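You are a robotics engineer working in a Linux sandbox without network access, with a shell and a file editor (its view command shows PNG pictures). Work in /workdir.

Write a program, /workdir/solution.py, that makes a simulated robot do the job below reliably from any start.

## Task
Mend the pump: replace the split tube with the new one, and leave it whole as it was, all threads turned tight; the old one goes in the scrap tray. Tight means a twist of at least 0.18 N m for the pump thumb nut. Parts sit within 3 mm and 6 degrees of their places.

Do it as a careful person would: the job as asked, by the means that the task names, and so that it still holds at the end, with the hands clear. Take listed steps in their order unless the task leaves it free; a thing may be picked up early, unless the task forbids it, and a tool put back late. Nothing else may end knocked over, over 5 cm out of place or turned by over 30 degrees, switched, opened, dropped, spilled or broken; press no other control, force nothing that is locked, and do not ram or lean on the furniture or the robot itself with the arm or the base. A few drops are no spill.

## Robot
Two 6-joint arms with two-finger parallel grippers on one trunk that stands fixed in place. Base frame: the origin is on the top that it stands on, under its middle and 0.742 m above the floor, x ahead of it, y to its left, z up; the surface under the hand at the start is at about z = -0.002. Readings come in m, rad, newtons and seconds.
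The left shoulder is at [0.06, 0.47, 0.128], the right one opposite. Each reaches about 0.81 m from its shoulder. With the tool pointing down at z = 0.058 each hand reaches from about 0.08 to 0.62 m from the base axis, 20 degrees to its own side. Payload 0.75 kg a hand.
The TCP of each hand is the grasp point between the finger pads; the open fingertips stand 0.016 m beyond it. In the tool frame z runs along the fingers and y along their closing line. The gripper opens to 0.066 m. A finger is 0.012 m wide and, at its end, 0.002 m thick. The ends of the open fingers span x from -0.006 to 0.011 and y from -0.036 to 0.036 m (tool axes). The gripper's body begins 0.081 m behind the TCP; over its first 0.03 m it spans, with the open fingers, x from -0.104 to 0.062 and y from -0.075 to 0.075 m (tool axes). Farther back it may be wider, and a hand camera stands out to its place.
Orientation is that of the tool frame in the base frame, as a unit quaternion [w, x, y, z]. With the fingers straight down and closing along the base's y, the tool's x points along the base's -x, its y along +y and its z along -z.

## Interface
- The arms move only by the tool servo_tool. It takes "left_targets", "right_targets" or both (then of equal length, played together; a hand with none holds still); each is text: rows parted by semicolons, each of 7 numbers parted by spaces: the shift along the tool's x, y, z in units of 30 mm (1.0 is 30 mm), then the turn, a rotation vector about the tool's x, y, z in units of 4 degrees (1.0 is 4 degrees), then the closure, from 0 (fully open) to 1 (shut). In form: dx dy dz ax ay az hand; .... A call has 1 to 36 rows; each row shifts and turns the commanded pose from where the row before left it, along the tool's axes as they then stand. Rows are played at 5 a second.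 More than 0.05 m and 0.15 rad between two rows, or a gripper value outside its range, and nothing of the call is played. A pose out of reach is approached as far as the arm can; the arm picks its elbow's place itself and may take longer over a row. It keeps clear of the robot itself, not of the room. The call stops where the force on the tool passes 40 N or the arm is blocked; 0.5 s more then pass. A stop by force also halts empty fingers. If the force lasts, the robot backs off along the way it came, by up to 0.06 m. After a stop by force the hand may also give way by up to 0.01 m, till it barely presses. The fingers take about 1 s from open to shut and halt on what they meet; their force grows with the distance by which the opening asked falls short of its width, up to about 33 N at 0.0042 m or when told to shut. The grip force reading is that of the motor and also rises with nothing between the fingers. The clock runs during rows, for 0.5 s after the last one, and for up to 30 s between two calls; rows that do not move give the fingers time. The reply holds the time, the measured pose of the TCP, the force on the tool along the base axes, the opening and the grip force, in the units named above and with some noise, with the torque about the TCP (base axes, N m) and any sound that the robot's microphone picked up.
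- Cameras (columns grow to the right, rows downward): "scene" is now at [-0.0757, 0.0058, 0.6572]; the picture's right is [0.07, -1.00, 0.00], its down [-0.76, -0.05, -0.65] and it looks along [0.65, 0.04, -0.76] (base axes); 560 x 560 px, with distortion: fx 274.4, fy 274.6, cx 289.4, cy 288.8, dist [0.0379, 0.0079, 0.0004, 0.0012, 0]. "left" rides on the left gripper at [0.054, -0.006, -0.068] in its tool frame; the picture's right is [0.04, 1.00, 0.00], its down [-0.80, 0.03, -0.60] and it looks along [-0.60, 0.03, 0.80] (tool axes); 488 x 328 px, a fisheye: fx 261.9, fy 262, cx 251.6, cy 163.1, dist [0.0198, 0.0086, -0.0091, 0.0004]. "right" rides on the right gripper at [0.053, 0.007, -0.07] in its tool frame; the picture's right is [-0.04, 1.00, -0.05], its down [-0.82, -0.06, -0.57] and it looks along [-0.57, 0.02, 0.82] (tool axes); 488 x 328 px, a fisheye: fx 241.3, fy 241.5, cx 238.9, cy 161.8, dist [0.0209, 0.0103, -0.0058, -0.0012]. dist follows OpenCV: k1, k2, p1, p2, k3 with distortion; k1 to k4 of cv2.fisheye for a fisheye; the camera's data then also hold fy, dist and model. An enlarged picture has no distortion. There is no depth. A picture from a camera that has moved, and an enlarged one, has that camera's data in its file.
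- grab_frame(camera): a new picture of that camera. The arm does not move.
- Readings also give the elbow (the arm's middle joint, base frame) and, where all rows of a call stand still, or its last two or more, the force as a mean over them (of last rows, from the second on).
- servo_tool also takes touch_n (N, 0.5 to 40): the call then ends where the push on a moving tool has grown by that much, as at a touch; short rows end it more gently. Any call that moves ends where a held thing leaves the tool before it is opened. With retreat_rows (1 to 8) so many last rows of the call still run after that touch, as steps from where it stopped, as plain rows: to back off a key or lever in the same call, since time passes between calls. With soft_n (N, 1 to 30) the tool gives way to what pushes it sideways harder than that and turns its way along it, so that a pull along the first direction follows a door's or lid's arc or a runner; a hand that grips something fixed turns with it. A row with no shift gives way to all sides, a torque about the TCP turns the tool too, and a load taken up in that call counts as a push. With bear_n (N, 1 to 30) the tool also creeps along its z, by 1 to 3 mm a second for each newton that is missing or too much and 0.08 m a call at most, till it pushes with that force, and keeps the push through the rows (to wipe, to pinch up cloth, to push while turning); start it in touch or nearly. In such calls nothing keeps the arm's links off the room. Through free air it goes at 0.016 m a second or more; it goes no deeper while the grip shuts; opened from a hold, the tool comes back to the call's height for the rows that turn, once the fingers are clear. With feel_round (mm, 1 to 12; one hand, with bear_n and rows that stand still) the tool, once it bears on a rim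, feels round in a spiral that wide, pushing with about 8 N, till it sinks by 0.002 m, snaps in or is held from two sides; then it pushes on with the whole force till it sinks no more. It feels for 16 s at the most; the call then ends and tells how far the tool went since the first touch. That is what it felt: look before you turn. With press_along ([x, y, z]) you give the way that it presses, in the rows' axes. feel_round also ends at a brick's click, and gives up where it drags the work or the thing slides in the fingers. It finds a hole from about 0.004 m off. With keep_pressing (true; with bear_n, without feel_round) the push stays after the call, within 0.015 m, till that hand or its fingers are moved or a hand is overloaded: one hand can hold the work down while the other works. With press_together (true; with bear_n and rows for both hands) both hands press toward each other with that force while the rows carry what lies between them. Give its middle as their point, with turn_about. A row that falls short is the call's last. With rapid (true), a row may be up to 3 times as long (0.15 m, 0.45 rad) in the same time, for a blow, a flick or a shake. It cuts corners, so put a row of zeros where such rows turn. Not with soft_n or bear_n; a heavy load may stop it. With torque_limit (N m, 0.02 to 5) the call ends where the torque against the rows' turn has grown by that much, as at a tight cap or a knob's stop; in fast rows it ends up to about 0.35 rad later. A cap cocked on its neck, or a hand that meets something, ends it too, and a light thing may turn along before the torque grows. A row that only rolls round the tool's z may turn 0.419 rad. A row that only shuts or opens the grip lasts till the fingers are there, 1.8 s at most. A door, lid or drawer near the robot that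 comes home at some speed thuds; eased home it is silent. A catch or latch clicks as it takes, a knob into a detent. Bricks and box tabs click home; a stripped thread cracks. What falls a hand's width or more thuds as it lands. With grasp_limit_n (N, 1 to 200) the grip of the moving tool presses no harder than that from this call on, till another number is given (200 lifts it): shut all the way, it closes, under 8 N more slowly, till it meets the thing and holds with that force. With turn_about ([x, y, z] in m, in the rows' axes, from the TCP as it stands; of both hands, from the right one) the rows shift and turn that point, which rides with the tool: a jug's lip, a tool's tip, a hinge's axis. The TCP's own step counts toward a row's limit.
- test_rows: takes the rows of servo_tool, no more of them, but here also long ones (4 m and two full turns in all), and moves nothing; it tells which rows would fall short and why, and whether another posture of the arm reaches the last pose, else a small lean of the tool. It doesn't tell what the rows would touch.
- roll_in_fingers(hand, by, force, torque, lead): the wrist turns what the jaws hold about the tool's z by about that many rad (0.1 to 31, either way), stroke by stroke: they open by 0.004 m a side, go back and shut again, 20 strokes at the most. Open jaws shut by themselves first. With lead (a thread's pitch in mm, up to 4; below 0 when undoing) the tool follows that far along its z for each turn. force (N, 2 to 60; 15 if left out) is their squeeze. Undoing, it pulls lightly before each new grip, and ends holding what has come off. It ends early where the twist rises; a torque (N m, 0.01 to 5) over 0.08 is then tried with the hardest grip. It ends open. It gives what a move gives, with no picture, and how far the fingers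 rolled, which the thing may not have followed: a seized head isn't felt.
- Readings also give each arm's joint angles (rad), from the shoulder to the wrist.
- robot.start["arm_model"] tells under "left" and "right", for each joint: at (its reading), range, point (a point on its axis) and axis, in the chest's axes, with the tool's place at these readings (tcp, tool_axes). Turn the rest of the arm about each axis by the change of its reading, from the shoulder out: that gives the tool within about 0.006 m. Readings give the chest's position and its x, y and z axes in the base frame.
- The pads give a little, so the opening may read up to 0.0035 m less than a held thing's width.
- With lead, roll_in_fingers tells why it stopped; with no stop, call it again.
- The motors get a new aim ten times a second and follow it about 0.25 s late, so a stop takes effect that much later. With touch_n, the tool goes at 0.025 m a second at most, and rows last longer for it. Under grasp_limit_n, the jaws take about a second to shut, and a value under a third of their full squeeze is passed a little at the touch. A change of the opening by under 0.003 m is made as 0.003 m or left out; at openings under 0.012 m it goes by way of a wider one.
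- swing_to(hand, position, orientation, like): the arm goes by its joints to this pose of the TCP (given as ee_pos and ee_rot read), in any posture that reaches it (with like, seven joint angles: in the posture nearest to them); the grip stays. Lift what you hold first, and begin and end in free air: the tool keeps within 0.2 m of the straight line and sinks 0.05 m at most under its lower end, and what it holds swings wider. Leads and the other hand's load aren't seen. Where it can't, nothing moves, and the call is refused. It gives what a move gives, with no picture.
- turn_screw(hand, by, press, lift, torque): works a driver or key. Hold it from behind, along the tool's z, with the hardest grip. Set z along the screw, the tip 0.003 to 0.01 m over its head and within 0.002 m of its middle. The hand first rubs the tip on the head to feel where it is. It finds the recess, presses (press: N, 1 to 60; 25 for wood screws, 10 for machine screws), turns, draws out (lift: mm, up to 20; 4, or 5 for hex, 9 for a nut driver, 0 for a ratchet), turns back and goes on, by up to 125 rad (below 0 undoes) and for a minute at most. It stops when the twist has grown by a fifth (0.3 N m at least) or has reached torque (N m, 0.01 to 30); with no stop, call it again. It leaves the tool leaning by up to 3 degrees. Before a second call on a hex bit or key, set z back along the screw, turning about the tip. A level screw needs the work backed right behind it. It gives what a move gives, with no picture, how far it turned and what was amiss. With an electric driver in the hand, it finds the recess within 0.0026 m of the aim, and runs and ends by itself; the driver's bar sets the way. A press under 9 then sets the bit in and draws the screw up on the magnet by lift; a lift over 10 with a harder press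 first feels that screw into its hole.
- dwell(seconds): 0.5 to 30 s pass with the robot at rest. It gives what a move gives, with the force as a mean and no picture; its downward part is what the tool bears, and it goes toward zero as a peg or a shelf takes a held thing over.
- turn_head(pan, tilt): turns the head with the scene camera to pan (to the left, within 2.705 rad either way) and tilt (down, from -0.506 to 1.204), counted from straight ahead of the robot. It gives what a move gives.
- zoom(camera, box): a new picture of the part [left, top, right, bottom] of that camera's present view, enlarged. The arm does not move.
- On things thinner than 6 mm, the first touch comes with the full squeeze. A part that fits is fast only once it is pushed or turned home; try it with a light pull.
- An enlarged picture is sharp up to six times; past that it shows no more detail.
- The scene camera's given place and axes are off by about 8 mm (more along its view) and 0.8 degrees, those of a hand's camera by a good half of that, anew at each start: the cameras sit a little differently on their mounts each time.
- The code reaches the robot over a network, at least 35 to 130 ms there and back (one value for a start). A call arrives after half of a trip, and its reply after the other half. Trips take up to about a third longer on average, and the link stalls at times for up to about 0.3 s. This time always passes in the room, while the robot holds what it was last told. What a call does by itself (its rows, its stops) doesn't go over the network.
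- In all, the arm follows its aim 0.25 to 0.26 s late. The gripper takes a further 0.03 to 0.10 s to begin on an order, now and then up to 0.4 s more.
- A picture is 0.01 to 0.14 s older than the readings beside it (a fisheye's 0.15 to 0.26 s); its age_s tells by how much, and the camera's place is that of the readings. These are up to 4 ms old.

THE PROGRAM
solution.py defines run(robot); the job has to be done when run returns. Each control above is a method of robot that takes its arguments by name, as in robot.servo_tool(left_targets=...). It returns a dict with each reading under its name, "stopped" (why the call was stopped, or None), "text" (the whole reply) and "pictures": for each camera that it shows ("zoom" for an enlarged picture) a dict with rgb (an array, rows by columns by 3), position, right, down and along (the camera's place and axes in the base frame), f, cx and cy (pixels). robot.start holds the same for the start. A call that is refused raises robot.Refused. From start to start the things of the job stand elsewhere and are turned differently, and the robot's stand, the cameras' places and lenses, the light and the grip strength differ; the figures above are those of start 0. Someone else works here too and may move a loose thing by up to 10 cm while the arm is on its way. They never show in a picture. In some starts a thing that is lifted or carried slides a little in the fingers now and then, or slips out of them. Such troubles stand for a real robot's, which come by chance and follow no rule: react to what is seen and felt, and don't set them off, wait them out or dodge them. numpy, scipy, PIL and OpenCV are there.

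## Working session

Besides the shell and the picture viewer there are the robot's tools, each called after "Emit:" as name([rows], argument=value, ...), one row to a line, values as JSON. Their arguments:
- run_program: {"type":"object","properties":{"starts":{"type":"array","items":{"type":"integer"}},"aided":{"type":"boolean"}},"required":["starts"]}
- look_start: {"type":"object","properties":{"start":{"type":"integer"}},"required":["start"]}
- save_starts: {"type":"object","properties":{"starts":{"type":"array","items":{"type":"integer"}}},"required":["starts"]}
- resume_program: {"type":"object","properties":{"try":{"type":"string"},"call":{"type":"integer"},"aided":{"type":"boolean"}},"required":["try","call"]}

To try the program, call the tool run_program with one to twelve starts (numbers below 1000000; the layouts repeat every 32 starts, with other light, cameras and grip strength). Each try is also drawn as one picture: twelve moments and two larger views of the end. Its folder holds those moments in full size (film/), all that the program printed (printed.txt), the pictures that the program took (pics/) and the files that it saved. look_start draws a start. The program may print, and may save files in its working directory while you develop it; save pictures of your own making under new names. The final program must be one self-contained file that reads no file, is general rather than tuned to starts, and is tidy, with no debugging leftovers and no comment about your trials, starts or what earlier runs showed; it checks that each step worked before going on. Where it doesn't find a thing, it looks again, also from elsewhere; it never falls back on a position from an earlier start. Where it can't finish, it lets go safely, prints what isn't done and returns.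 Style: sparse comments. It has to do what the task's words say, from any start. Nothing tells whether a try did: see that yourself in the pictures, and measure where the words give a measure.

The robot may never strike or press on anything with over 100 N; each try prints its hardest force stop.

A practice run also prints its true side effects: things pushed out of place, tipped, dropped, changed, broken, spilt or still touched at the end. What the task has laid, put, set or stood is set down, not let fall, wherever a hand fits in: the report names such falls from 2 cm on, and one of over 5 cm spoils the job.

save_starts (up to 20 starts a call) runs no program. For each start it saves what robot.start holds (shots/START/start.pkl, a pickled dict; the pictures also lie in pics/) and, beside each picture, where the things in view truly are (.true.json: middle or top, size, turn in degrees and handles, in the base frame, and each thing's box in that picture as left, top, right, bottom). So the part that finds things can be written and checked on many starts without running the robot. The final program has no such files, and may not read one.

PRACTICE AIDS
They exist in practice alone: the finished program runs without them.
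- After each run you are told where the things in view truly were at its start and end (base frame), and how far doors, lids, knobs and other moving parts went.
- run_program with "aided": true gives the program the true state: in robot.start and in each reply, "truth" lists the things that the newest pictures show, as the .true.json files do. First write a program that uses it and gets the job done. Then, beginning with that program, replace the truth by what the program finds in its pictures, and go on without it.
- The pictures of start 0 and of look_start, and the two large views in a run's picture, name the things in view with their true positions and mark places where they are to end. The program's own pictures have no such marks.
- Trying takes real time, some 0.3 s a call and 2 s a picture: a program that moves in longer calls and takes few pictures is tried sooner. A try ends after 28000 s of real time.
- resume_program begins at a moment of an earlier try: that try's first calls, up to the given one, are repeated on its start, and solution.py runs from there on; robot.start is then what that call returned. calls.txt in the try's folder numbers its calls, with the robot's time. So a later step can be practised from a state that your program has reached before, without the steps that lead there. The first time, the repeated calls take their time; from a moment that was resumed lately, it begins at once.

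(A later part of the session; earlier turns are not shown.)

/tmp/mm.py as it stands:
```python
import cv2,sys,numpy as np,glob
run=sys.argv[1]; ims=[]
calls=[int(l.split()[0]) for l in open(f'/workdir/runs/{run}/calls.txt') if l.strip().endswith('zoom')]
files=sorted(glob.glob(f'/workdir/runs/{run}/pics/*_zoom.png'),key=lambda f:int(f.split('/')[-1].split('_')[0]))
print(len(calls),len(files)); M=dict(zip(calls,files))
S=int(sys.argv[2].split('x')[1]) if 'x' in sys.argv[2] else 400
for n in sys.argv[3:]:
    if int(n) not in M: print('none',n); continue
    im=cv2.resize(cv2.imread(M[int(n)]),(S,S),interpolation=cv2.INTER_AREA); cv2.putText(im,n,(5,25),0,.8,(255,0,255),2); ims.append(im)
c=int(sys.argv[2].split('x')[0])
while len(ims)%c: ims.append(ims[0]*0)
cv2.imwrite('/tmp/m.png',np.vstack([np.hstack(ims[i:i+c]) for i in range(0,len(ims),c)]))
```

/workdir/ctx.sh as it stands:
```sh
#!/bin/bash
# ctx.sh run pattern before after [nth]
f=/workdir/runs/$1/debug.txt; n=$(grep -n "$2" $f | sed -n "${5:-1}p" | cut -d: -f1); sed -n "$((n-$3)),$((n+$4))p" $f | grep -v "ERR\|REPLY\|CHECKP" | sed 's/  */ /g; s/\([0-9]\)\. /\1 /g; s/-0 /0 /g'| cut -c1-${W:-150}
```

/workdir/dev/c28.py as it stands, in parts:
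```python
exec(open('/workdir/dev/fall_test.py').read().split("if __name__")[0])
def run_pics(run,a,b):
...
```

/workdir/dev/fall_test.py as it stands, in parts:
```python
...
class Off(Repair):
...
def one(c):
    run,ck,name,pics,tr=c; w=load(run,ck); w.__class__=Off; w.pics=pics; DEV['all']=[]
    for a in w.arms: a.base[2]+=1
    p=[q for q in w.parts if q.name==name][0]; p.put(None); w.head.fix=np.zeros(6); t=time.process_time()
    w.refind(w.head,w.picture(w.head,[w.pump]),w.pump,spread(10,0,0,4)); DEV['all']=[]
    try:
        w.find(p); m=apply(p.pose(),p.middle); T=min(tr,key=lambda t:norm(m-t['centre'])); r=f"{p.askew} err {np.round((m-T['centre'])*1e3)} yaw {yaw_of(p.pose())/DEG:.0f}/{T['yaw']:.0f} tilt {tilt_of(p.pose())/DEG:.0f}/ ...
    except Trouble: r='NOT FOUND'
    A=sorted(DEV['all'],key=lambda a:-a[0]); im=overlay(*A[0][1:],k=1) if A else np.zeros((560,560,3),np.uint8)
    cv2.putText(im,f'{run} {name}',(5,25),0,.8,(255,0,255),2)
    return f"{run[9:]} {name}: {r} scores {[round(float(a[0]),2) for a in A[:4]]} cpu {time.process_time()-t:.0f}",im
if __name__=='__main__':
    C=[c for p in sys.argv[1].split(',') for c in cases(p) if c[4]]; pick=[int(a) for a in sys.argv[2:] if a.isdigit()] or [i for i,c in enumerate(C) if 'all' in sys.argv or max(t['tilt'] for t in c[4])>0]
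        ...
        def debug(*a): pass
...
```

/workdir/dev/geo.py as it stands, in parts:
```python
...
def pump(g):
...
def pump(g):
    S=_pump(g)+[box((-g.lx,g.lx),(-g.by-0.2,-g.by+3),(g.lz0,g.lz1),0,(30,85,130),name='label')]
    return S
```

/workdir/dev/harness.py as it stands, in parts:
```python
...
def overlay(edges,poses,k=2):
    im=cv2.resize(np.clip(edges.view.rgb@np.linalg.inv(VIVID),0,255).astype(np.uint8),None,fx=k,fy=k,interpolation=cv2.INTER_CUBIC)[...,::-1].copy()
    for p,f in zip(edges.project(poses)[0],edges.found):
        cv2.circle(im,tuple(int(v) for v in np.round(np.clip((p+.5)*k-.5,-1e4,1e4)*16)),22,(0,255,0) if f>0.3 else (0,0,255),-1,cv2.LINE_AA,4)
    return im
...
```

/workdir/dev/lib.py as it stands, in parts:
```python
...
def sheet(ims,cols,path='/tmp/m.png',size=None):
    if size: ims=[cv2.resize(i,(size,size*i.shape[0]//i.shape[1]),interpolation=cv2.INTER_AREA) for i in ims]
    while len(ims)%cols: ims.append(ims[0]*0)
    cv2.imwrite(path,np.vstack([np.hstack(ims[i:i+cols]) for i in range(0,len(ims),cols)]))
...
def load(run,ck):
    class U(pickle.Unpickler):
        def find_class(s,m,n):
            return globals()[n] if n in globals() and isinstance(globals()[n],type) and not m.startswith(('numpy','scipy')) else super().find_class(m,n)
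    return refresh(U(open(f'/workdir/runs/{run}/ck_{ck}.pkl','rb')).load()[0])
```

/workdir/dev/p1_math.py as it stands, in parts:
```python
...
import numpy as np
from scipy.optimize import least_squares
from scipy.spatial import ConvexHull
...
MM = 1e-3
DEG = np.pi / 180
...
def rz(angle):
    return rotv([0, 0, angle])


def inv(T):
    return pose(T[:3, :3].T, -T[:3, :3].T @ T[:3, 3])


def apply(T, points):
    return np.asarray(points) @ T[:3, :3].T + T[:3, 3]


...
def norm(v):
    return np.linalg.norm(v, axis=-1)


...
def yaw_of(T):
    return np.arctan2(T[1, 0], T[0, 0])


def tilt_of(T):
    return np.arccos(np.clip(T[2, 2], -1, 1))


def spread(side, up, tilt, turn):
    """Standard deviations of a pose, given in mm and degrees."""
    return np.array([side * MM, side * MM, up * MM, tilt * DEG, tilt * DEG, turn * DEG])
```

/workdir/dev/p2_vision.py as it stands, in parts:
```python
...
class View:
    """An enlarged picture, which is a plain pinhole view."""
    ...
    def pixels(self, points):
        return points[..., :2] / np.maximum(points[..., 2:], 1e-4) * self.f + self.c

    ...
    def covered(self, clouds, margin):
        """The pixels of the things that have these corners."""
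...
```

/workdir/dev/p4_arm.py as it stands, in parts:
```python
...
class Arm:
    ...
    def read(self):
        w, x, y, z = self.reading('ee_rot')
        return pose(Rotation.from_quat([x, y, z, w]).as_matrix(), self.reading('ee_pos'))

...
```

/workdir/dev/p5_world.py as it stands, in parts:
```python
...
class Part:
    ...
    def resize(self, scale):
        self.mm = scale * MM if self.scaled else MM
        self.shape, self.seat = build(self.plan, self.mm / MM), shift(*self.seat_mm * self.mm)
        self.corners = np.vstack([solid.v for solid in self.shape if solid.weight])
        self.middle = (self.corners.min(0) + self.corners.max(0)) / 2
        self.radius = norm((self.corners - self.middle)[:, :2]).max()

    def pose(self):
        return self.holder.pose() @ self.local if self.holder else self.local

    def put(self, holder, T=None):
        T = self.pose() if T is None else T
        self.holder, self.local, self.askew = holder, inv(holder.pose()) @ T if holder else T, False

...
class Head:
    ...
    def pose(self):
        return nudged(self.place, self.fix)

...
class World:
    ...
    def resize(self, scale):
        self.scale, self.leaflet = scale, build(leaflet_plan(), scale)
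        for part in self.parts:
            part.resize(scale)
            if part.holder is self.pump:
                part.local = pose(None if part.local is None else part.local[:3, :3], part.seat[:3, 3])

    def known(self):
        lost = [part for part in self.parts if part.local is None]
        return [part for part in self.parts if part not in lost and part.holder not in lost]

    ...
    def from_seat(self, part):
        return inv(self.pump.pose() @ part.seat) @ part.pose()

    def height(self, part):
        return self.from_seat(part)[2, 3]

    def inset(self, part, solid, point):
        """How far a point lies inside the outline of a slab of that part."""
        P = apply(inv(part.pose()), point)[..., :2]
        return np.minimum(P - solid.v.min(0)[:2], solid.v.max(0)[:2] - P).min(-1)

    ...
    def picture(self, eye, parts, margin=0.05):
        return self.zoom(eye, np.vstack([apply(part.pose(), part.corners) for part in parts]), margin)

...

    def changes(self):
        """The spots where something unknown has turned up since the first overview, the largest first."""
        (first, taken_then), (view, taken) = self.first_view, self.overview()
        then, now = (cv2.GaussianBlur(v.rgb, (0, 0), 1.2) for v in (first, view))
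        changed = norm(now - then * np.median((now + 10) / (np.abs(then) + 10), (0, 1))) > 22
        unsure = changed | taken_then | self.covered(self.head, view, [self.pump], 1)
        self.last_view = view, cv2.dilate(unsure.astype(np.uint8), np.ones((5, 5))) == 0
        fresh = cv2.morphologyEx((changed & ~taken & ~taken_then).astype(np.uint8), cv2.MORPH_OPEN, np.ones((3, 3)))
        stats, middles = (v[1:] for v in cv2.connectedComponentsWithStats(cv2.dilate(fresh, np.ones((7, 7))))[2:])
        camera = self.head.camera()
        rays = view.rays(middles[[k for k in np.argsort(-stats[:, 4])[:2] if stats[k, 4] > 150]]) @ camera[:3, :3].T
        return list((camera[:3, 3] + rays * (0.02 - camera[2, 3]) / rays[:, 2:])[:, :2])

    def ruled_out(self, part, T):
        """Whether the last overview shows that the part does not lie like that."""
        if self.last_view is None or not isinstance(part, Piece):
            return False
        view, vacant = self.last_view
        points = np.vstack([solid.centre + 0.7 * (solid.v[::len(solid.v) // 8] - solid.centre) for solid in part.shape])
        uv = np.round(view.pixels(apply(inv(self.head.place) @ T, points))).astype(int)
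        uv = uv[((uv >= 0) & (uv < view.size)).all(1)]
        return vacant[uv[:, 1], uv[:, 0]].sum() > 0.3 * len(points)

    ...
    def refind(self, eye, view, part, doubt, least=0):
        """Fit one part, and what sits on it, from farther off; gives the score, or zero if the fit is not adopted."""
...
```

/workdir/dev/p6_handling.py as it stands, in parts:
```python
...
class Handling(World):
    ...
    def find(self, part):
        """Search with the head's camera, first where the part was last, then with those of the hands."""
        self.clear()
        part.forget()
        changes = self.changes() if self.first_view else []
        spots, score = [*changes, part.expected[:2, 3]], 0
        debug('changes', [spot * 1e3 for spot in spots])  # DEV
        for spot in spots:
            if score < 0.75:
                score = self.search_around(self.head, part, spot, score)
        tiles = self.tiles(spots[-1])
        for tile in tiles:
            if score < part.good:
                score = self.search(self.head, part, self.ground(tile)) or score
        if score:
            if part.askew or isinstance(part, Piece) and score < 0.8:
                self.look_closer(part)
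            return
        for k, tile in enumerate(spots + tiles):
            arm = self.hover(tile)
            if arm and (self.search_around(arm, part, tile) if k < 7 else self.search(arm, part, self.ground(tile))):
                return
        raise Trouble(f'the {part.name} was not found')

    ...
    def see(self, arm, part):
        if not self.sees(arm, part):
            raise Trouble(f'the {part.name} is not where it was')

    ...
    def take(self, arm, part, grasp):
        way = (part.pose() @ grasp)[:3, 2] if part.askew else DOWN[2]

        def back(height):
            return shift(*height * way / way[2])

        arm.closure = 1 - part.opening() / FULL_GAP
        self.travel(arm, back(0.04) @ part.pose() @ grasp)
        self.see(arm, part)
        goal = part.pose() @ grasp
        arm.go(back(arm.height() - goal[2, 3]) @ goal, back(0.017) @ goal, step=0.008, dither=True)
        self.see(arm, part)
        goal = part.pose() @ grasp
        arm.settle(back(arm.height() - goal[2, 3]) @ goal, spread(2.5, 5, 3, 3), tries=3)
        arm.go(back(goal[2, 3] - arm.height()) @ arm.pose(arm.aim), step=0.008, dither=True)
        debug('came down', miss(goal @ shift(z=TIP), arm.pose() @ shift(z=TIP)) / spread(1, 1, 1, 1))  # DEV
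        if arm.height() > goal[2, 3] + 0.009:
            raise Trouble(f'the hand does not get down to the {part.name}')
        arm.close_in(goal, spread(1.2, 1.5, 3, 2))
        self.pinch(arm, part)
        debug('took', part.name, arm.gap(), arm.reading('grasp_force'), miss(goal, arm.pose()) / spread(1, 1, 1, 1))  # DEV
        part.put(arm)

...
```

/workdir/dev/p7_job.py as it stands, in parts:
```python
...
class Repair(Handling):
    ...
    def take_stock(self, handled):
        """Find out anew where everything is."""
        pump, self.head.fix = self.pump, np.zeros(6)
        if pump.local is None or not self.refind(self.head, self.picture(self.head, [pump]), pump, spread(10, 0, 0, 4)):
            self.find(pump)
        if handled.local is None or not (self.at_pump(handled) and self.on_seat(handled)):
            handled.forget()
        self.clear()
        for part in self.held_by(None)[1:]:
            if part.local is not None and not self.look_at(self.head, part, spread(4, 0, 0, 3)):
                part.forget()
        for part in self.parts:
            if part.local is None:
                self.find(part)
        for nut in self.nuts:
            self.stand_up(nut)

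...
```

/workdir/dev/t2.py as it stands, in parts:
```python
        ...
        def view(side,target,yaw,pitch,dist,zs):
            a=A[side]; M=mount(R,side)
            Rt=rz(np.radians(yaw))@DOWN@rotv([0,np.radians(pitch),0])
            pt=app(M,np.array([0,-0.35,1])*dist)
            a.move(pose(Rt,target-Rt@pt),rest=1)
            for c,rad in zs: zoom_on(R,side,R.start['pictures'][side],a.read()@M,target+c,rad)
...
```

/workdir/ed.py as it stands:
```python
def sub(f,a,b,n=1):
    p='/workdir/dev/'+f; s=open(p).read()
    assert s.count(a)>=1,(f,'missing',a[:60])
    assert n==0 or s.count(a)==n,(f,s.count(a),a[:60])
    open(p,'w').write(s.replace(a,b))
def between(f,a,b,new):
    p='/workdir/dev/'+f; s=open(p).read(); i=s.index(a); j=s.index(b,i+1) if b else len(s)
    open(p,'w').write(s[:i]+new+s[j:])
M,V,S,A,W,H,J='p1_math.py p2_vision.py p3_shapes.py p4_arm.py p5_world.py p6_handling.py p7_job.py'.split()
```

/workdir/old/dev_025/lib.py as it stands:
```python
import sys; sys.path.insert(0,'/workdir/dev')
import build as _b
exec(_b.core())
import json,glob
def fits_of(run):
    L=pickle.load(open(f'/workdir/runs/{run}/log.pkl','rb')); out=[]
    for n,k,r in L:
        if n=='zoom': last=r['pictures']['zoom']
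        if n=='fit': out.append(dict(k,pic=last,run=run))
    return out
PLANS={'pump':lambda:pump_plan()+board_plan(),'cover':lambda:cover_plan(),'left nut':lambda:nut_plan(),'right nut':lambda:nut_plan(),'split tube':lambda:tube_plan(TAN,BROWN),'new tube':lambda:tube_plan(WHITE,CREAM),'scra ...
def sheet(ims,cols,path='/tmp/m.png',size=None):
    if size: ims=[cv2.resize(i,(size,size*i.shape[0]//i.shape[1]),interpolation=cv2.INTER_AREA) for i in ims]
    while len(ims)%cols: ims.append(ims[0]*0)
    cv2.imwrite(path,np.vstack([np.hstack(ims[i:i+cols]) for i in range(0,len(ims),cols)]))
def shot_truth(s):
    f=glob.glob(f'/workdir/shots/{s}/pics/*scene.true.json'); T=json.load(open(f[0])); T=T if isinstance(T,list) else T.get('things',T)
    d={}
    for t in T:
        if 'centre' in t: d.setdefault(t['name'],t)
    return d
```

```bash
cd /workdir && W=175 ./ctx.sh 039_start254 "STEP shuttle split" 0 22 | grep -v settle; echo ...; W=175 ./ctx.sh 039_start254 "grip missed" 9 0; echo; W=175 ./ctx.sh 039_start243 "matmul" 22 0 | grep -v " search" | cut -c1-150
```

```text
[584 627s] STEP shuttle split tube
[584 627s] plan split tube right cost 0.225 grasp 9 to [202.5 -24.5 63.3]
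[587 632s] fit 283 right 0.60 cam [ 0.4 -0.8 0.1 0 0 0 ] pump 0.77 [-0.2 -0.1 0 0 0 -0.1] split tube 0.39 [ 0 0.4 -0.2 -0.1 0 -0.2]
[587 632s] fit 284 right 0.60 cam [ 0.4 -0.8 0.1 0 0 0 ] pump 0.77 [-0.2 -0.1 0 0 0 -0.1] split tube 0.39 [ 0 0.4 -0.2 -0.1 0 -0.3]
[587 632s] fit 285 right 0.48 cam [0 0 0.5 0 0 0 ] split tube 0.48 [-2.1 0.9 -1.1 -0.1 -0.5 -0.8]
[587 632s] fit 286 right 0.59 cam [ 0.5 -0.8 0.2 0.1 0.1 0 ] pump 0.72 [-0.2 -0.1 0 0 0 -0.1] split tube 0.43 [ 0.2 0.3 -0.7 0 -0.1 -0.1]
[587 632s] fit 287 right 0.58 cam [ 0.5 -0.8 0.2 0.1 0.1 0 ] pump 0.72 [-0.2 -0.1 0 0 0 -0.1] split tube 0.40 [ 0.2 0.3 -0.7 0 -0.1 -0.1]
[589 636s] fit 288 right 0.52 cam [ 0.2 -0.4 0.2 -0.2 0.1 -0.1] pump 0.67 [-0.1 0 0 0 0 0 ] split tube 0.32 [ 0.2 0.1 -0.3 0 -0.1 -0.1]
[589 636s] fit 289 right 0.52 cam [ 0.2 -0.4 0.3 -0.2 0.2 -0.1] pump 0.67 [-0.1 0 0 0 0 0.1] split tube 0.34 [ 0.3 0.1 0.7 0.1 -0.1 -0.1]
[589 636s] fit 290 right 0.45 cam [ 0 0 -0.6 0 0 0 ] split tube 0.45 [ 0.4 -0.3 1.3 -0.2 -0.5 0.5]
[589 636s] fit 291 right 0.52 cam [ 0.2 -0.4 0.2 -0.2 0.1 -0.1] pump 0.67 [-0.1 0 0 0 0 0 ] split tube 0.32 [ 0.2 0.1 -0.3 0 -0.1 -0.1]
[589 636s] fit 292 right 0.52 cam [ 0.2 -0.4 0.3 -0.2 0.2 -0.1] pump 0.67 [-0.1 0 0 0 0 0.1] split tube 0.34 [ 0.3 0.1 0.7 0.1 -0.1 -0.1]
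Setback: the split tube is not where it was.
[592 641s] fit 293 scene 0.53 cam [0 0 0.6 0 0 0 ] pump 0.53 [0.2 0 0 0 0 0.1]
[594 644s] fit 294 right 0.57 cam [ 0.1 -0.5 0.2 0 -0.1 0 ] pump 0.71 [-0.1 0 0 0 0 0 ] split tube 0.39 [ 0.1 0.4 -0.7 0 0 -0.1]
[594 644s] fit 295 right 0.57 cam [ 0 -0.4 0.2 0 -0.1 0 ] pump 0.71 [-0.1 0 0 0 0 0 ] split tube 0.39 [ 0.1 0.4 -0.7 0 0 -0.1]
[594 644s] fit 296 right 0.49 cam [0 0 0.5 0 0 0 ] split tube 0.49 [-1.5 0.4 -1 -0.2 -0.2 -1.9]
[594 644s] fit 297 right 0.63 cam [ 0.3 -0.5 0.2 0.1 0.1 0 ] pump 0.72 [-0.1 0 0 0 0 0 ] split tube 0.51 [ 0 0.1 -0.7 0.1 -0.1 -0.1]
[594 644s] fit 298 right 0.63 cam [ 0.3 -0.5 0.2 0.1 0.1 0 ] pump 0.72 [-0.1 0 0 0 0 0 ] split tube 0.51 [ 0 0.1 -0.7 0.1 -0.1 -0.1]
[596 648s] fit 299 scene 0.47 cam [ 0.3 -0.1 -1 0.1 0.3 0.1] scrap tray 0.47 [-0.9 -1.9 0 0 0 0.1]
[596 648s] fit 300 scene 0.47 cam [ 0 0 -3.8 0 0 0 ] scrap tray 0.47 [ 0.1 0 0 0 0 0 ]
[597 648s] fit 301 scene 0.84 cam [ 0.1 0 -1.1 0.2 0.3 0 ] cover 0.84 [ 0.1 -0.4 0 0 0 0 ]
...
[622 658s] fit 323 right 0.56 cam [ 0.4 -0.5 0.2 -0.2 0.2 0 ] pump 0.73 [-0.2 -0.1 0 0 0 0 ] split tube 0.33 [-0.1 0.2 0.5 0.1 0 -0.1]
[622 658s] fit 324 right 0.47 cam [ 0 0 -0.6 0 0 0 ] split tube 0.47 [-0.4 -0.5 1.3 0.1 -0.2 1 ]
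[622 658s] fit 325 right 0.59 cam [ 0.4 -0.4 0.1 -0.2 0.1 0 ] pump 0.73 [-0.1 -0.1 0 0 0 0 ] split tube 0.40 [ 0.4 0.2 0.6 0 0 0.3]
[622 658s] fit 326 right 0.58 cam [ 0.4 -0.4 0.1 -0.2 0.1 0 ] pump 0.73 [-0.1 -0.1 0 0 0 0 ] split tube 0.39 [ 0.4 0.2 0.6 0 0 0.4]
[622 658s] settle [-3.8 -4.1 0 -0.5 -0.3 1.6] [ 8.7 -6.9 22.6 -6.3 -9.7 3.8]
[623 661s] settle [-1.3 -1.5 0.5 0.2 -0.9 0.5] [ 8.1 -7.2 21.1 -4.4 -6.1 3.1]
[624 663s] came down [-1.8 -1.5 -0.2 0 -0.8 0.5]
[624 663s] settle [-1.8 -1.5 -0.2 0 -0.8 0.5] [ 8.9 -5 18.6 -4.2 -3.5 2.9]
[625 665s] settle [-0.3 0.1 0.9 0.6 -1.2 0.2] [ 8.3 -7.3 18.6 -3.3 -5.8 1.1]
Setback: the grip missed the split tube.

[349 497s] lower 2.118 lag 5.155 xy [ 129 -159.1] F [1.6, 1.1, 7.9]
[350 498s] lower 0.002 lag 8.153 xy [ 129 -159.1] F [-0.3, -0.8, 19.0]
[351 499s] lower 0.211 lag 10.943 xy [ 129.1 -158.2] F [0.5, -3.6, 23.9]
[351 499s] touched cover [ 3.7 7.7 -3 ]
[356 504s] fit 159 right 0.98 cam [ 0 0 -0.8 1.1 0.1 -0.1] cover 0.98 [-0.7 -0.2 0 0 -0.3 4.2]
[356 504s] STEP shuttle cover
[356 504s] plan cover right cost 0.506 grasp 45 to [265.1 -32.7 76.9]
[358 507s] fit 160 right 0.94 cam [ 0 0 0.2 0.6 0 0 ] cover 0.94 [-0.3 -0.4 0 0 -0.2 0.1]
[360 510s] fit 161 right 0.95 cam [0 0 0 0.8 -0.1 0 ] cover 0.95 [ 0.2 0.3 0 -0.1 -0.2 0 ]
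[360 510s] settle [-2.3 -4.7 0 -1 0.3 0.1] [ 4.9 -1.5 12.4 0.6 1 1.2]
[361 512s] settle [-0.9 -0.7 0.4 0 -0.1 0.1] [ 4.8 -2.2 11.3 2.7 0.2 -0.8]
[362 514s] came down [-0.7 -1.4 -0.8 0 -0.1 -0.1]
[362 514s] settle [-0.7 -1.4 -0.8 0 -0.1 -0.1] [ 5 -1.2 13.9 0.5 -2.8 3.8]
[363 516s] settle [-0.3 -0.7 0.2 0.2 -0.2 0.1] [ 4.2 -2.9 13.6 1.5 -2 0 ]
[364 518s] took cover 0.021 32.900 [-0.2 -0.7 0.2 0.2 -0.2 0.1]
[367 520s] fit 162 right 0.93 cam [0 0 0 0 0 0.] cover 0.93 [ 0.1 -0.1 -0.2 -0.2 -0.4 -0.2]
[369 525s] DROP cover at [ 49.4 -78.5 53.5]
Setback: the right arm stopped: DROPPED.
[372 529s] TRUTH pump cover [([0.254, -0.046, 0.112], -79.0, 9, [0.095, 0.129])]
[377 529s] fit 163 scene 0.33 cam [ 0 0 -7.6 0 0 0 ] pump 0.33 [-1.1 0.8 0 0 0 1.1]
Setback: matmul: Input operand 1 does not have enough dimensions (has 0, gufunc core with signature (n?,k),(k,m?)->(n?,m?) requires 1).
```

```bash
cd /workdir && python3 - <<'E'
import cv2,numpy as np,pickle,glob
ims=[cv2.imread(f'runs/039_start254/fits/{n}.jpg') for n in (283,288,326)]+[cv2.imread('runs/039_start243/fits/163.jpg')]
f=sorted(glob.glob('runs/039_start254/fits/*.jpg'))[-1]; print(f); ims.append(cv2.imread(f))
c=pickle.load(open(sorted(glob.glob('runs/039_start246/case*'))[0],'rb')); print(c[2][0]['rgb'].shape); ims.append(c[2][0]['rgb'][...,::-1])
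ims=[cv2.resize(i,(520,520),interpolation=cv2.INTER_AREA) for i in ims]
cv2.imwrite('/tmp/m.png',np.vstack([np.hstack(ims[:3]),np.hstack(ims[3:])]))
L=pickle.load(open('runs/039_start254/log.pkl','rb'))
for n,k,r in L:
    if n=='servo_tool' and 'grasp_limit_n' in k: print(r['time_s'],r['right_finger_gap'],r['right_grasp_force'],r['right_ee_pos'])
    if n=='zoom' and k['camera']=='right': print([(t['centre'],t['tilt']) for t in r['truth'] if t['name']=='split tube'])
E
```

```text
runs/039_start254/fits/361.jpg
(560, 560, 3)
[([0.186, -0.025, 0.08], 8)]
[([0.186, -0.025, 0.08], 8)]
[([0.186, -0.025, 0.08], 8)]
[([0.186, -0.025, 0.08], 8)]
[([0.186, -0.025, 0.08], 8)]
666.4 0.0127 32.5 [0.1498, -0.0349, 0.0991]
[([0.185, -0.025, 0.08], 8)]
[([0.185, -0.025, 0.08], 8)]
[([0.185, -0.025, 0.08], 8)]
696.6 0.0127 33.2 [0.1497, -0.0356, 0.1005]
```

View /tmp/m.png

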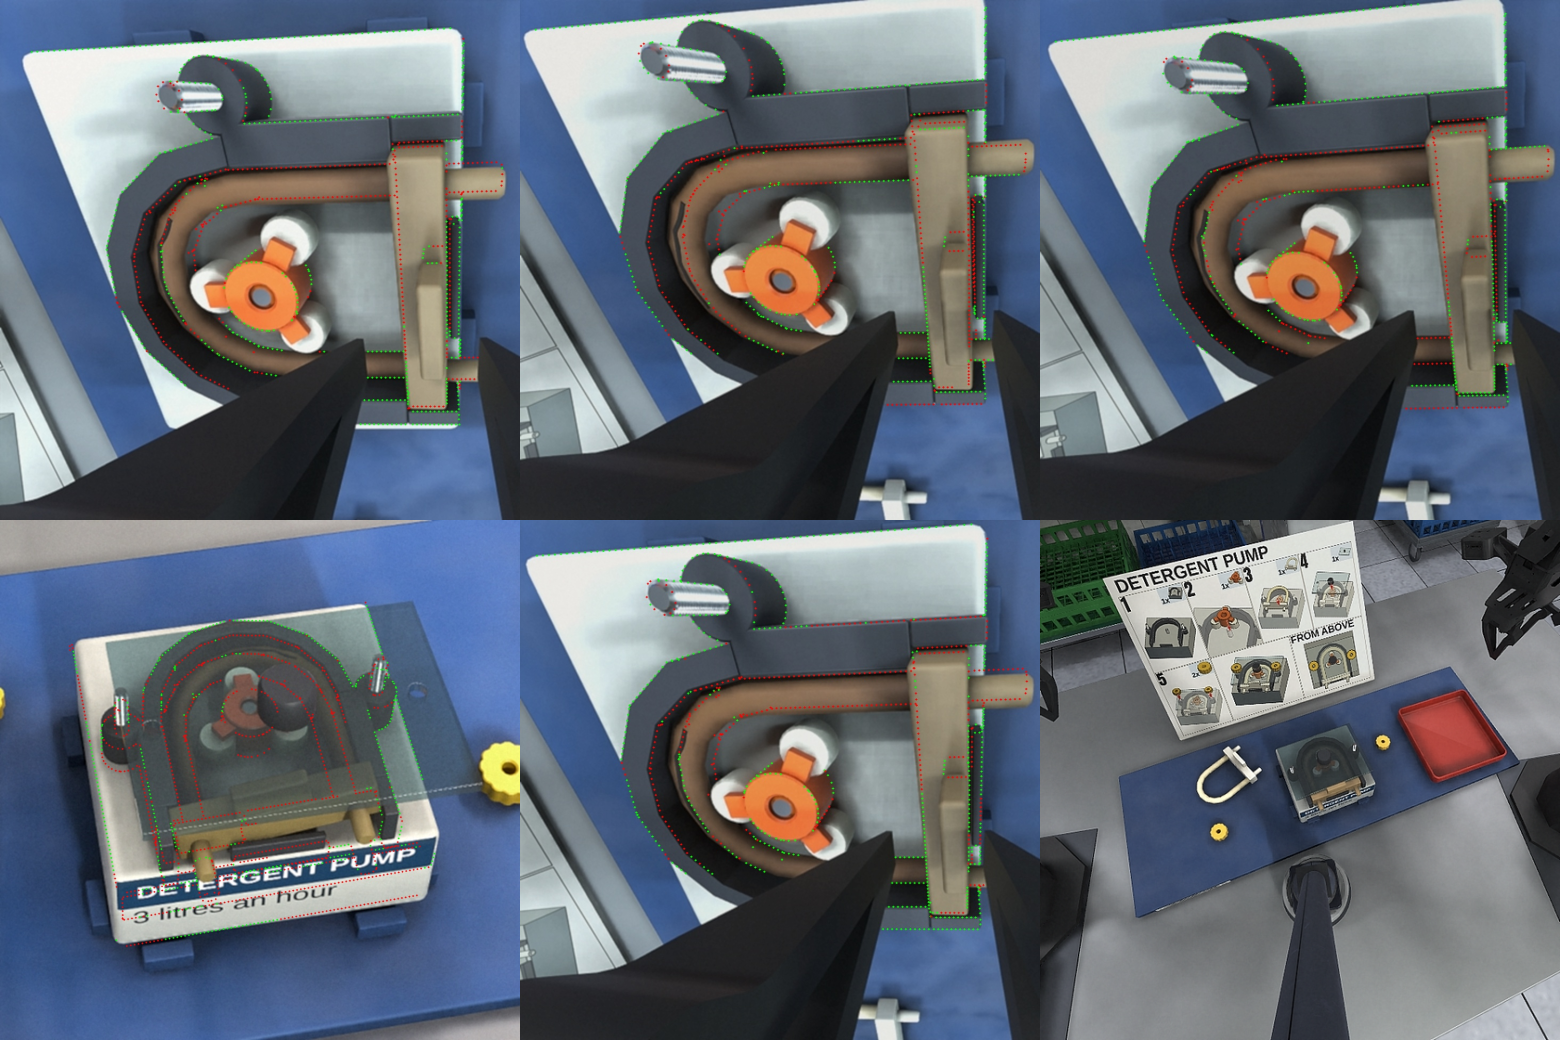

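```bash
cd /workdir && for f in runs/*/debug.txt; do awk -v f=$f '/STEP/{s=$0} /left the tool|slipped out/&&/Setback/{sub(/.*STEP /,"",s); print substr(f,6,13), s, substr($0,10,50); on=1} on&&/TRUTH|FOUND|ERR (cover|new|split|left n|right n)/{} ' $f; done; python3 - <<'E'
import pickle,glob,json
for f in glob.glob('/workdir/runs/029*/debug.txt'):
    if 'left the tool' in open(f).read():
        L=[x for x in pickle.load(open(f.replace('debug.txt','log.pkl'),'rb')) if x[0]!='fit']
        for i,(n,k,r) in enumerate(L):
            if 'left the tool' in str(r.get('stopped')):
                s='left' if 'left_targets' in k else 'right'
                print(f[14:27],r['stopped'][:20],len(k[s+'_targets'].split(';')),'from',L[i-1][2][s+'_ee_pos'] if s+'_ee_pos' in L[i-1][2] else L[i-2][2][s+'_ee_pos'],'to',r[s+'_ee_pos'],'gap',r[s+'_finger_gap'],r[s+'_grasp_force'],r.get('sound'))
                print('   ',[[(t['centre'],t['yaw'],t['tilt']) for t in x[2].get('truth',[]) if t['name']=='pump cover'] for x in L[i+3:i+5]])
run='037_start30'
L=[l.split() for l in open(f'runs/{run}/calls.txt')]
files=sorted(glob.glob(f'runs/{run}/pics/*_zoom.json'),key=lambda f:int(f.split('/')[-1].split('_')[0]))
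print([l[0] for l,f in zip([l for l in L if l[-1]=='zoom'],files) if json.load(open(f))['position'][2]>.6])
E
```

```text
019_start0/de put_on_nut left nut the left arm stopped: stopped in row 14 (left hand
019_start0/de put_on_nut left nut the left arm stopped: stopped in row 7 (left hand)
019_start1/de put_on_nut left nut the left arm stopped: stopped in row 14 (left hand
019_start1/de put_on_nut left nut the left arm stopped: stopped in row 7 (left hand)
019_start1/de put_on_nut left nut the left arm stopped: stopped in row 7 (left hand)
019_start1/de put_on_nut left nut the left arm stopped: stopped in row 7 (left hand)
019_start1/de put_on_nut left nut the left arm stopped: stopped in row 6 (left hand)
019_start13/d put_on_nut left nut the left arm stopped: stopped in row 14 (left hand
019_start13/d put_on_nut left nut the left arm stopped: stopped in row 8 (left hand)
019_start13/d put_on_nut left nut the left arm stopped: stopped in row 7 (left hand)
019_start13/d put_on_nut left nut the left arm stopped: stopped in row 8 (left hand)
019_start13/d put_on_nut left nut the left arm stopped: stopped in row 8 (left hand)
019_start3/de put_on_nut left nut the left arm stopped: stopped in row 14 (left hand
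019_start3/de put_on_nut left nut the left arm stopped: stopped in row 7 (left hand)
019_start3/de put_on_nut left nut the left arm stopped: stopped in row 7 (left hand)
019_start3/de put_on_nut left nut the left arm stopped: stopped in row 7 (left hand)
019_start4/de put_on_nut left nut the right arm stopped: stopped in row 13 (right ha
019_start4/de put_on_nut left nut the right arm stopped: stopped in row 8 (right han
019_start4/de put_on_nut left nut the right arm stopped: stopped in row 8 (right han
019_start4/de put_on_nut left nut the right arm stopped: stopped in row 8 (right han
019_start4/de put_on_nut left nut the right arm stopped: stopped in row 8 (right han
019_start8/de put_on_nut left nut the left arm stopped: stopped in row 14 (left hand
019_start8/de put_on_nut left nut the left arm stopped: stopped in row 7 (left hand)
024_start38/d put_on_nut left nut the left arm stopped: stopped in row 35 (left hand
024_start46/d put_in new tube the left arm stopped: stopped in row 9 (left hand)
029_start140/ put_in cover the right arm stopped: stopped in row 1 (right han
029_start142/ take_off cover the right arm stopped: stopped in row 6 (right han
039_start255/ shuttle cover the right arm stopped: stopped in row 11 (right ha
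029_start140/ stopped in row 1 (ri 5 from [0.1459, -0.2151, 0.0312] to [0.1466, -0.214, 0.0336] gap 0.0 21.3 None
    [[([0.148, -0.217, 0.005], -81.0, 0)], [([0.148, -0.217, 0.005], -81.0, 0)]]
029_start142/ stopped in row 6 (ri 12 from [0.3044, -0.0398, 0.1241] to [0.1811, -0.1006, 0.1355] gap 0.0 20.6 None
    [[([0.191, -0.093, 0.011], -84.0, 10)], [([0.191, -0.093, 0.011], -84.0, 10)]]
['3', '4', '5', '6', '27', '28', '29', '30', '31', '265', '269', '270', '271', '272', '273', '274', '275', '276', '277', '278', '279', '280', '281', '282', '283', '284', '634']
```

```bash
cd /workdir && sed -n '255,290p' runs/037_start30/calls.txt | awk '{printf "%s%s ", $1,substr($4,1,1)}'; python3 - <<'E'
import pickle
L=[x for x in pickle.load(open('/workdir/runs/024_start46/log.pkl','rb')) if x[0]!='fit']
for i,(n,k,r) in enumerate(L):
    if 'left the tool' in str(r.get('stopped')):
        print(r['stopped'][:20],r['left_ee_pos'],r['left_finger_gap'])
        print([[(t['centre'],t['yaw'],t['tilt']) for t in x[2].get('truth',[]) if t['name']=='new tube'] for x in L[i-2:i+4]])
E
python3 /tmp/mm.py 037_start30 4x350 261 265 274 275 276 284 286 288
```

```text
255z 256s 257s 258s 259s 260s 261z 262s 263s 264s 265z 266s 267z 268s 269z 270z 271z 272z 273z 274z 275z 276z 277z 278z 279z 280z 281z 282z 283z 284z 285s 286z 287s 288z 289s 290z stopped in row 9 (le [0.2762, 0.1493, 0.1598] 0.0
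[[([0.274, 0.18, 0.046], 157.0, 2)], [([0.274, 0.18, 0.046], 157.0, 2)], [([0.236, 0.147, 0.019], 141.0, 0)], [([0.236, 0.147, 0.019], 141.0, 0)], [([0.236, 0.147, 0.019], 141.0, 0)], [([0.236, 0.147, 0.019], 141.0, 0)]]
151 151
```

View /tmp/m.png

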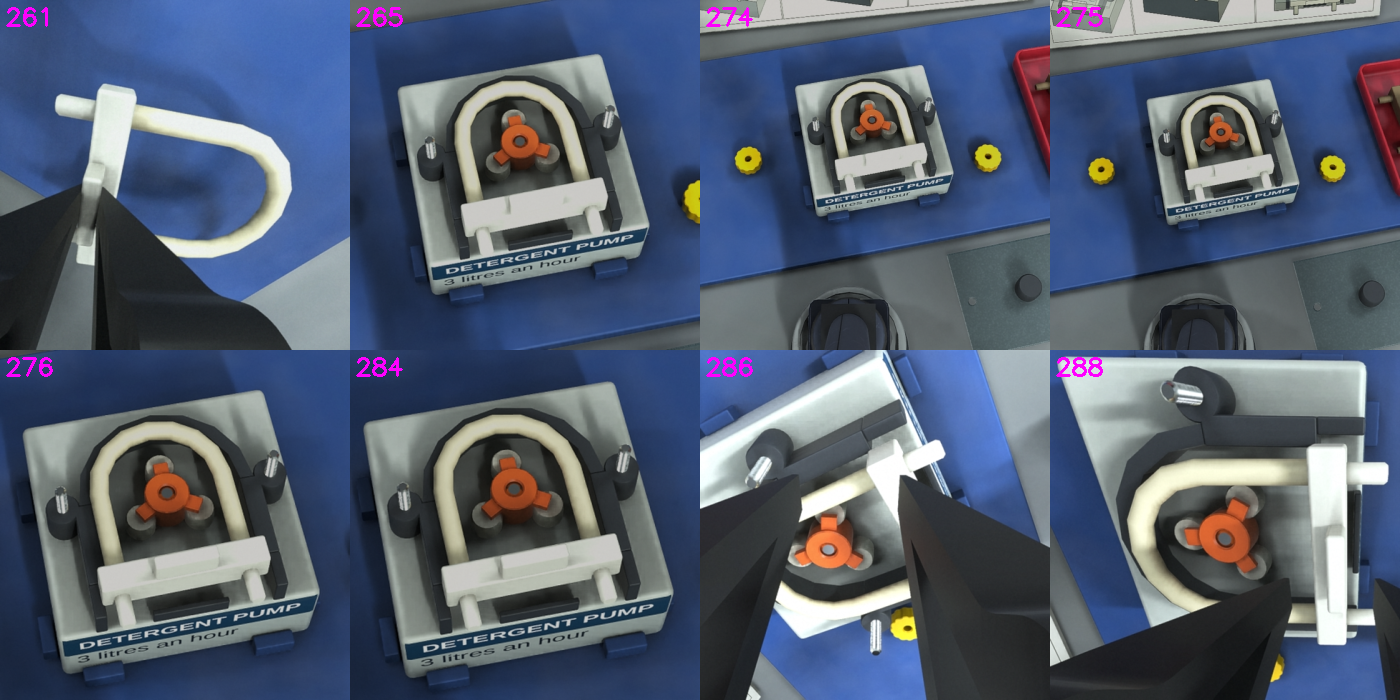

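```bash
cd /workdir && python3 - <<'E'
from ed import *
between(W,"    def changes(self):","    def ruled_out",'''    def changes(self):
        """The spots where something unknown has turned up since the first overview, the largest first."""
        (first, taken_then), (view, taken) = self.first_view, self.overview()
        then, now = (cv2.GaussianBlur(v.rgb, (0, 0), 1.2) for v in (first, view))
        changed = norm(now - then * np.median((now + 10) / (np.abs(then) + 10), (0, 1))) > 22
        unsure = changed | taken_then | self.covered(self.head, view, [self.pump], 1)
        self.last_view = view, ~ndimage.binary_dilation(unsure, iterations=2)
        fresh = ndimage.binary_dilation(ndimage.binary_opening(changed & ~taken & ~taken_then, np.ones((3, 3))), iterations=3)
        stats, middles = cv2.connectedComponentsWithStats(fresh.astype(np.uint8))[2:]
        camera, areas = self.head.camera(), stats[1:, cv2.CC_STAT_AREA]
        rays = view.rays(middles[1:]) @ camera[:3, :3].T
        spots = camera[:2, 3] + rays[:, :2] * (0.02 - camera[2, 3]) / rays[:, 2:]
        return [spots[k] for k in np.argsort(-areas) if areas[k] > 120 and (np.abs(spots[k]) < (0.5, 0.42)).all()][:2]

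''')
sub(M,"from scipy.optimize","from scipy import ndimage\nfrom scipy.optimize")
between(H,"        changes = self.changes() if","        debug('changes'",'''        spots, score = [part.expected[:2, 3]], 0
        if self.first_view and isinstance(part, Piece):
            seat = (self.pump.pose() @ part.seat)[:2, 3]
            spots = self.changes() + spots + [seat] * (0.03 < norm(seat - spots[0]) < 0.16)
''')
sub(H,"[seat] * (0.03 < norm(seat - spots[0]) < 0.16)","([seat] if 0.03 < norm(seat - spots[0]) < 0.16 else [])")
sub(H,'''"""Search with the head's camera, first where the part was last, then with those of the hands."""''','''"""Search with the head's camera, the likely spots first, then with those of the hands."""''')
sub(J,'''        if pump.local is None or not self.refind(self.head, self.picture(self.head, [pump]), pump, spread(10, 0, 0, 4)):''',
'''        if pump.local is None or not self.refind(self.head, self.picture(self.head, [pump]), pump, spread(10, 0, 0, 4), 0.3):''')
sub(J,'''            self.see(arm, part)
            if norm(self.from_seat(part)[:2, 3]) < 2.5 * MM and self.height(part) < (part.free - 3) * part.mm:
                return True
''','''            if not isinstance(part, Nut):
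                self.refind(arm, self.picture(arm, [part]), part, spread(3, 5, 5, 3))
            self.see(arm, part)
            T = self.from_seat(part)
            if norm(T[:2, 3]) < 2.5 * MM and T[2, 3] < (part.free - 3) * part.mm and tilt_of(T) < 4 * DEG:
                return True
''')
E
cat > dev/fall2.py <<'E'
exec(open('/workdir/dev/fall_test.py').read().split("if __name__")[0])
def gained(pics):
    o=pics[0]; out=[o]
    for p in pics[1:]:
        k=o['f']/p['f']; A=np.array([[k,0,o['cx']-k*p['cx']],[0,k,o['cy']-k*p['cy']]])
        ref=cv2.warpAffine(o['rgb'],A,(560,560),flags=cv2.INTER_LINEAR|cv2.WARP_INVERSE_MAP).astype(float); ok=ref.sum(2)>60
        g=np.median(ref[ok]/(p['rgb'][ok]+.5),0); out.append(dict(p,rgb=np.clip(p['rgb']*g,0,255).astype(np.uint8)))
    return out
class Off2(Off):
    def overview(s):
        s.head.fix=np.zeros(6); view=View(s.pics[0]); return view,s.covered(s.head,view,[p for p in s.known() if isinstance(p,Piece)],2)
def two(f):
    run=f.split('/')[-2]; ck,name,pics,tr=pickle.load(open(f,'rb')); w=load(run,ck); w.__class__=Off2; w.pics=gained(pics); DEV['all']=[]
    p=[q for q in w.parts if q.name==name][0]; p.put(None); w.head.fix=np.zeros(6); t=time.process_time()
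    try:
        w.find(p); m=apply(p.pose(),p.middle); T=min(tr,key=lambda t:norm(m-t['centre'])); r=f"{p.askew} err {np.round((m-T['centre'])*1e3)} yaw {yaw_of(p.pose())/DEG:.0f}/{T['yaw']:.0f} tilt {tilt_of(p.pose())/DEG:.0f}/{T['tilt']}"
    except Trouble: r='NOT FOUND'
    A=sorted(DEV['all'],key=lambda a:-a[0]); im=overlay(*A[0][1:],k=1) if A else np.zeros((560,560,3),np.uint8)
    if 'mask' in sys.argv: im=pics[0]['rgb'][...,::-1].copy(); im[~w.last_view[1],1]=255
    cv2.putText(im,f'{run} {name}',(5,25),0,.8,(255,0,255),2)
    return f"{run[9:]} {name}: {r} scores {[round(float(a[0]),2) for a in A[:3]]} cpu {time.process_time()-t:.0f}",im
if __name__=='__main__':
    C=sorted(f for p in sys.argv[1].split(',') for f in glob.glob(f'/workdir/runs/{p}*/case*')); pick=[int(a) for a in sys.argv[2:] if a.isdigit()] or range(len(C))
    if 'v' not in sys.argv:
        def debug(*a): pass
    res=Pool(2).map(two,[C[i] for i in pick],1) if len(pick)>1 else [two(C[pick[0]])]
    for i,(r,_) in zip(pick,res): print(i,r)
    sheet([im for _,im in res],min(4,len(res)),size=400 if len(res)>3 else None)
E
OMP_NUM_THREADS=1 python3 dev/fall2.py 039 | sed 's/  */ /g'; OMP_NUM_THREADS=1 python3 dev/fall2.py 039 0 6 13 20 mask >/dev/null
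```

```text
0 240 cover: True err [ 3. 2. 10.] yaw -79/-80 tilt 8/7 scores [0.84, 0.84, 0.83] cpu 2
1 240 cover: False err [3. 0. 4.] yaw -77/-76 tilt 0/0 scores [0.58, 0.56, 0.55] cpu 9
2 240 cover: True err [ 3. 0. 12.] yaw -106/-106 tilt 9/8 scores [0.84, 0.83, 0.83] cpu 2
3 240 new tube: True err [ 4. -3. 24.] yaw -93/88 tilt 10/165 scores [0.62, 0.62, 0.62] cpu 47
4 243 cover: True err [ 1. 3. -5.] yaw -79/-79 tilt 8/9 scores [0.83, 0.74, 0.71] cpu 9
5 243 cover: True err [-3. 4. 8.] yaw -81/-82 tilt 16/15 scores [0.7, 0.68, 0.68] cpu 15
6 243 cover: True err [-2. 2. -2.] yaw -79/-79 tilt 9/9 scores [0.78, 0.5, 0.45] cpu 17
7 246 cover: True err [-5. -1. 4.] yaw -77/-77 tilt 1/0 scores [0.8, 0.65, 0.54] cpu 10
8 249 cover: True err [3. 2. 8.] yaw -83/-83 tilt 10/7 scores [0.77, 0.73, 0.72] cpu 2
9 249 cover: True err [3. 2. 0.] yaw -83/-83 tilt 7/7 scores [0.94, 0.82, 0.74] cpu 2
10 249 cover: False err [4. 3. 5.] yaw -90/-91 tilt 0/0 scores [0.9] cpu 0
11 249 new tube: True err [-0. 2. 5.] yaw -84/-84 tilt 9/9 scores [0.81, 0.78, 0.48] cpu 28
12 252 cover: True err [-3. -4. 6.] yaw -74/-74 tilt 16/16 scores [0.79, 0.79, 0.77] cpu 3
13 252 cover: True err [-3. -4. 10.] yaw -85/-84 tilt 7/7 scores [0.78, 0.78, 0.77] cpu 14
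14 253 cover: True err [0. 1. 1.] yaw -77/-77 tilt 8/8 scores [0.78, 0.77, 0.76] cpu 4
15 253 cover: True err [-1. 3. 3.] yaw -85/-86 tilt 7/7 scores [0.85, 0.85, 0.82] cpu 2
16 253 cover: True err [0. 1. 1.] yaw -76/-76 tilt 7/7 scores [0.82, 0.81, 0.79] cpu 2
17 253 new tube: False err [-4. -0. 7.] yaw -79/-79 tilt 0/0 scores [0.92] cpu 1
18 253 split tube: NOT FOUND scores [0.31, 0.3, 0.25] cpu 26
19 254 cover: True err [ 2. -4. 6.] yaw -91/-91 tilt 13/14 scores [0.71, 0.71, 0.7] cpu 15
20 254 cover: True err [ 2. -4. 5.] yaw -75/-75 tilt 13/14 scores [0.68, 0.62, 0.6] cpu 15
21 254 cover: True err [ 1. -3. 5.] yaw -73/-73 tilt 2/0 scores [0.79, 0.78, 0.71] cpu 2
22 254 new tube: False err [-3. -4. 6.] yaw 32/32 tilt 0/0 scores [0.88] cpu 1
23 255 cover: True err [-2. -3. 12.] yaw -81/-80 tilt 11/11 scores [0.78, 0.77, 0.77] cpu 2
24 255 cover: True err [ 0. -6. 4.] yaw -88/-87 tilt 8/7 scores [0.9, 0.9, 0.89] cpu 9
25 255 cover: True err [-0. -4. 14.] yaw -87/-87 tilt 10/9 scores [0.81, 0.8, 0.79] cpu 2
26 255 new tube: True err [ 2. -8. 27.] yaw -91/90 tilt 10/165 scores [0.59, 0.48, 0.3] cpu 27
```

View /tmp/m.png

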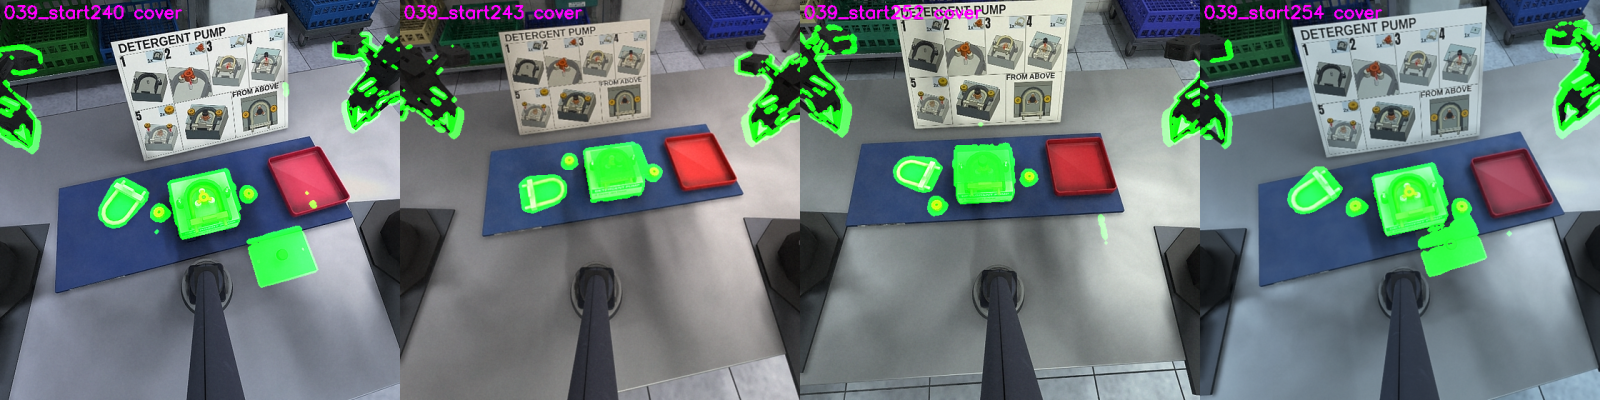

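```bash
cd /workdir && cat > /tmp/dm.py <<'E'
exec(open('/workdir/dev/lib.py').read())
for f in sorted(glob.glob('/workdir/runs/039*/case*')):
    run=f.split('/')[-2]; ck,name,pics,tr=pickle.load(open(f,'rb'))
    if name!='cover' or tr[0]['centre'][2]>.05: continue
    w=load(run,ck); view=View(pics[0]); first=w.first_view[0]; w.head.fix=np.zeros(6)
    then, now = (cv2.GaussianBlur(v.rgb, (0, 0), 1.2) for v in (first, view))
    d = norm(now - then * np.median((now + 10) / (np.abs(then) + 10), (0, 1)))
    T=pose(rz(tr[0]['yaw']*DEG),tr[0]['centre'])
    P=apply(T,np.mgrid[-.055:.055:30j,-.04:.04:24j,0:1:1j].reshape(3,-1).T); on=w.inset(w.pump,w.pump.shape[-1],P)>.006
    uv=np.round(view.pixels(apply(inv(w.head.place),P))).astype(int); v=d[uv[:,1],uv[:,0]]
    if on.sum()>20: print(run[9:],on.sum(),'board',np.percentile(v[on],[10,50]),'noise',np.percentile(d[200:450,100:460],[50,75]))
E
python3 /tmp/dm.py
```

```text
240 553 board [18.8 36.7] noise [2.2 5.5]
240 142 board [29.6 43.9] noise [2.2 6.8]
243 90 board [38.2 53.8] noise [2.  3.3]
243 224 board [29.3 48.3] noise [2.  3.3]
252 157 board [29.9 46.6] noise [2.  3.2]
253 30 board [40.2 51.5] noise [1.2 3.9]
253 23 board [52.3 53.7] noise [1.3 4. ]
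254 62 board [25.8 35. ] noise [1.4 3.7]
254 210 board [21.4 33.1] noise [1.7 4.9]
255 242 board [44.2 61.7] noise [2.8 4.5]
255 90 board [48.8 59.7] noise [2.9 5.2]
```

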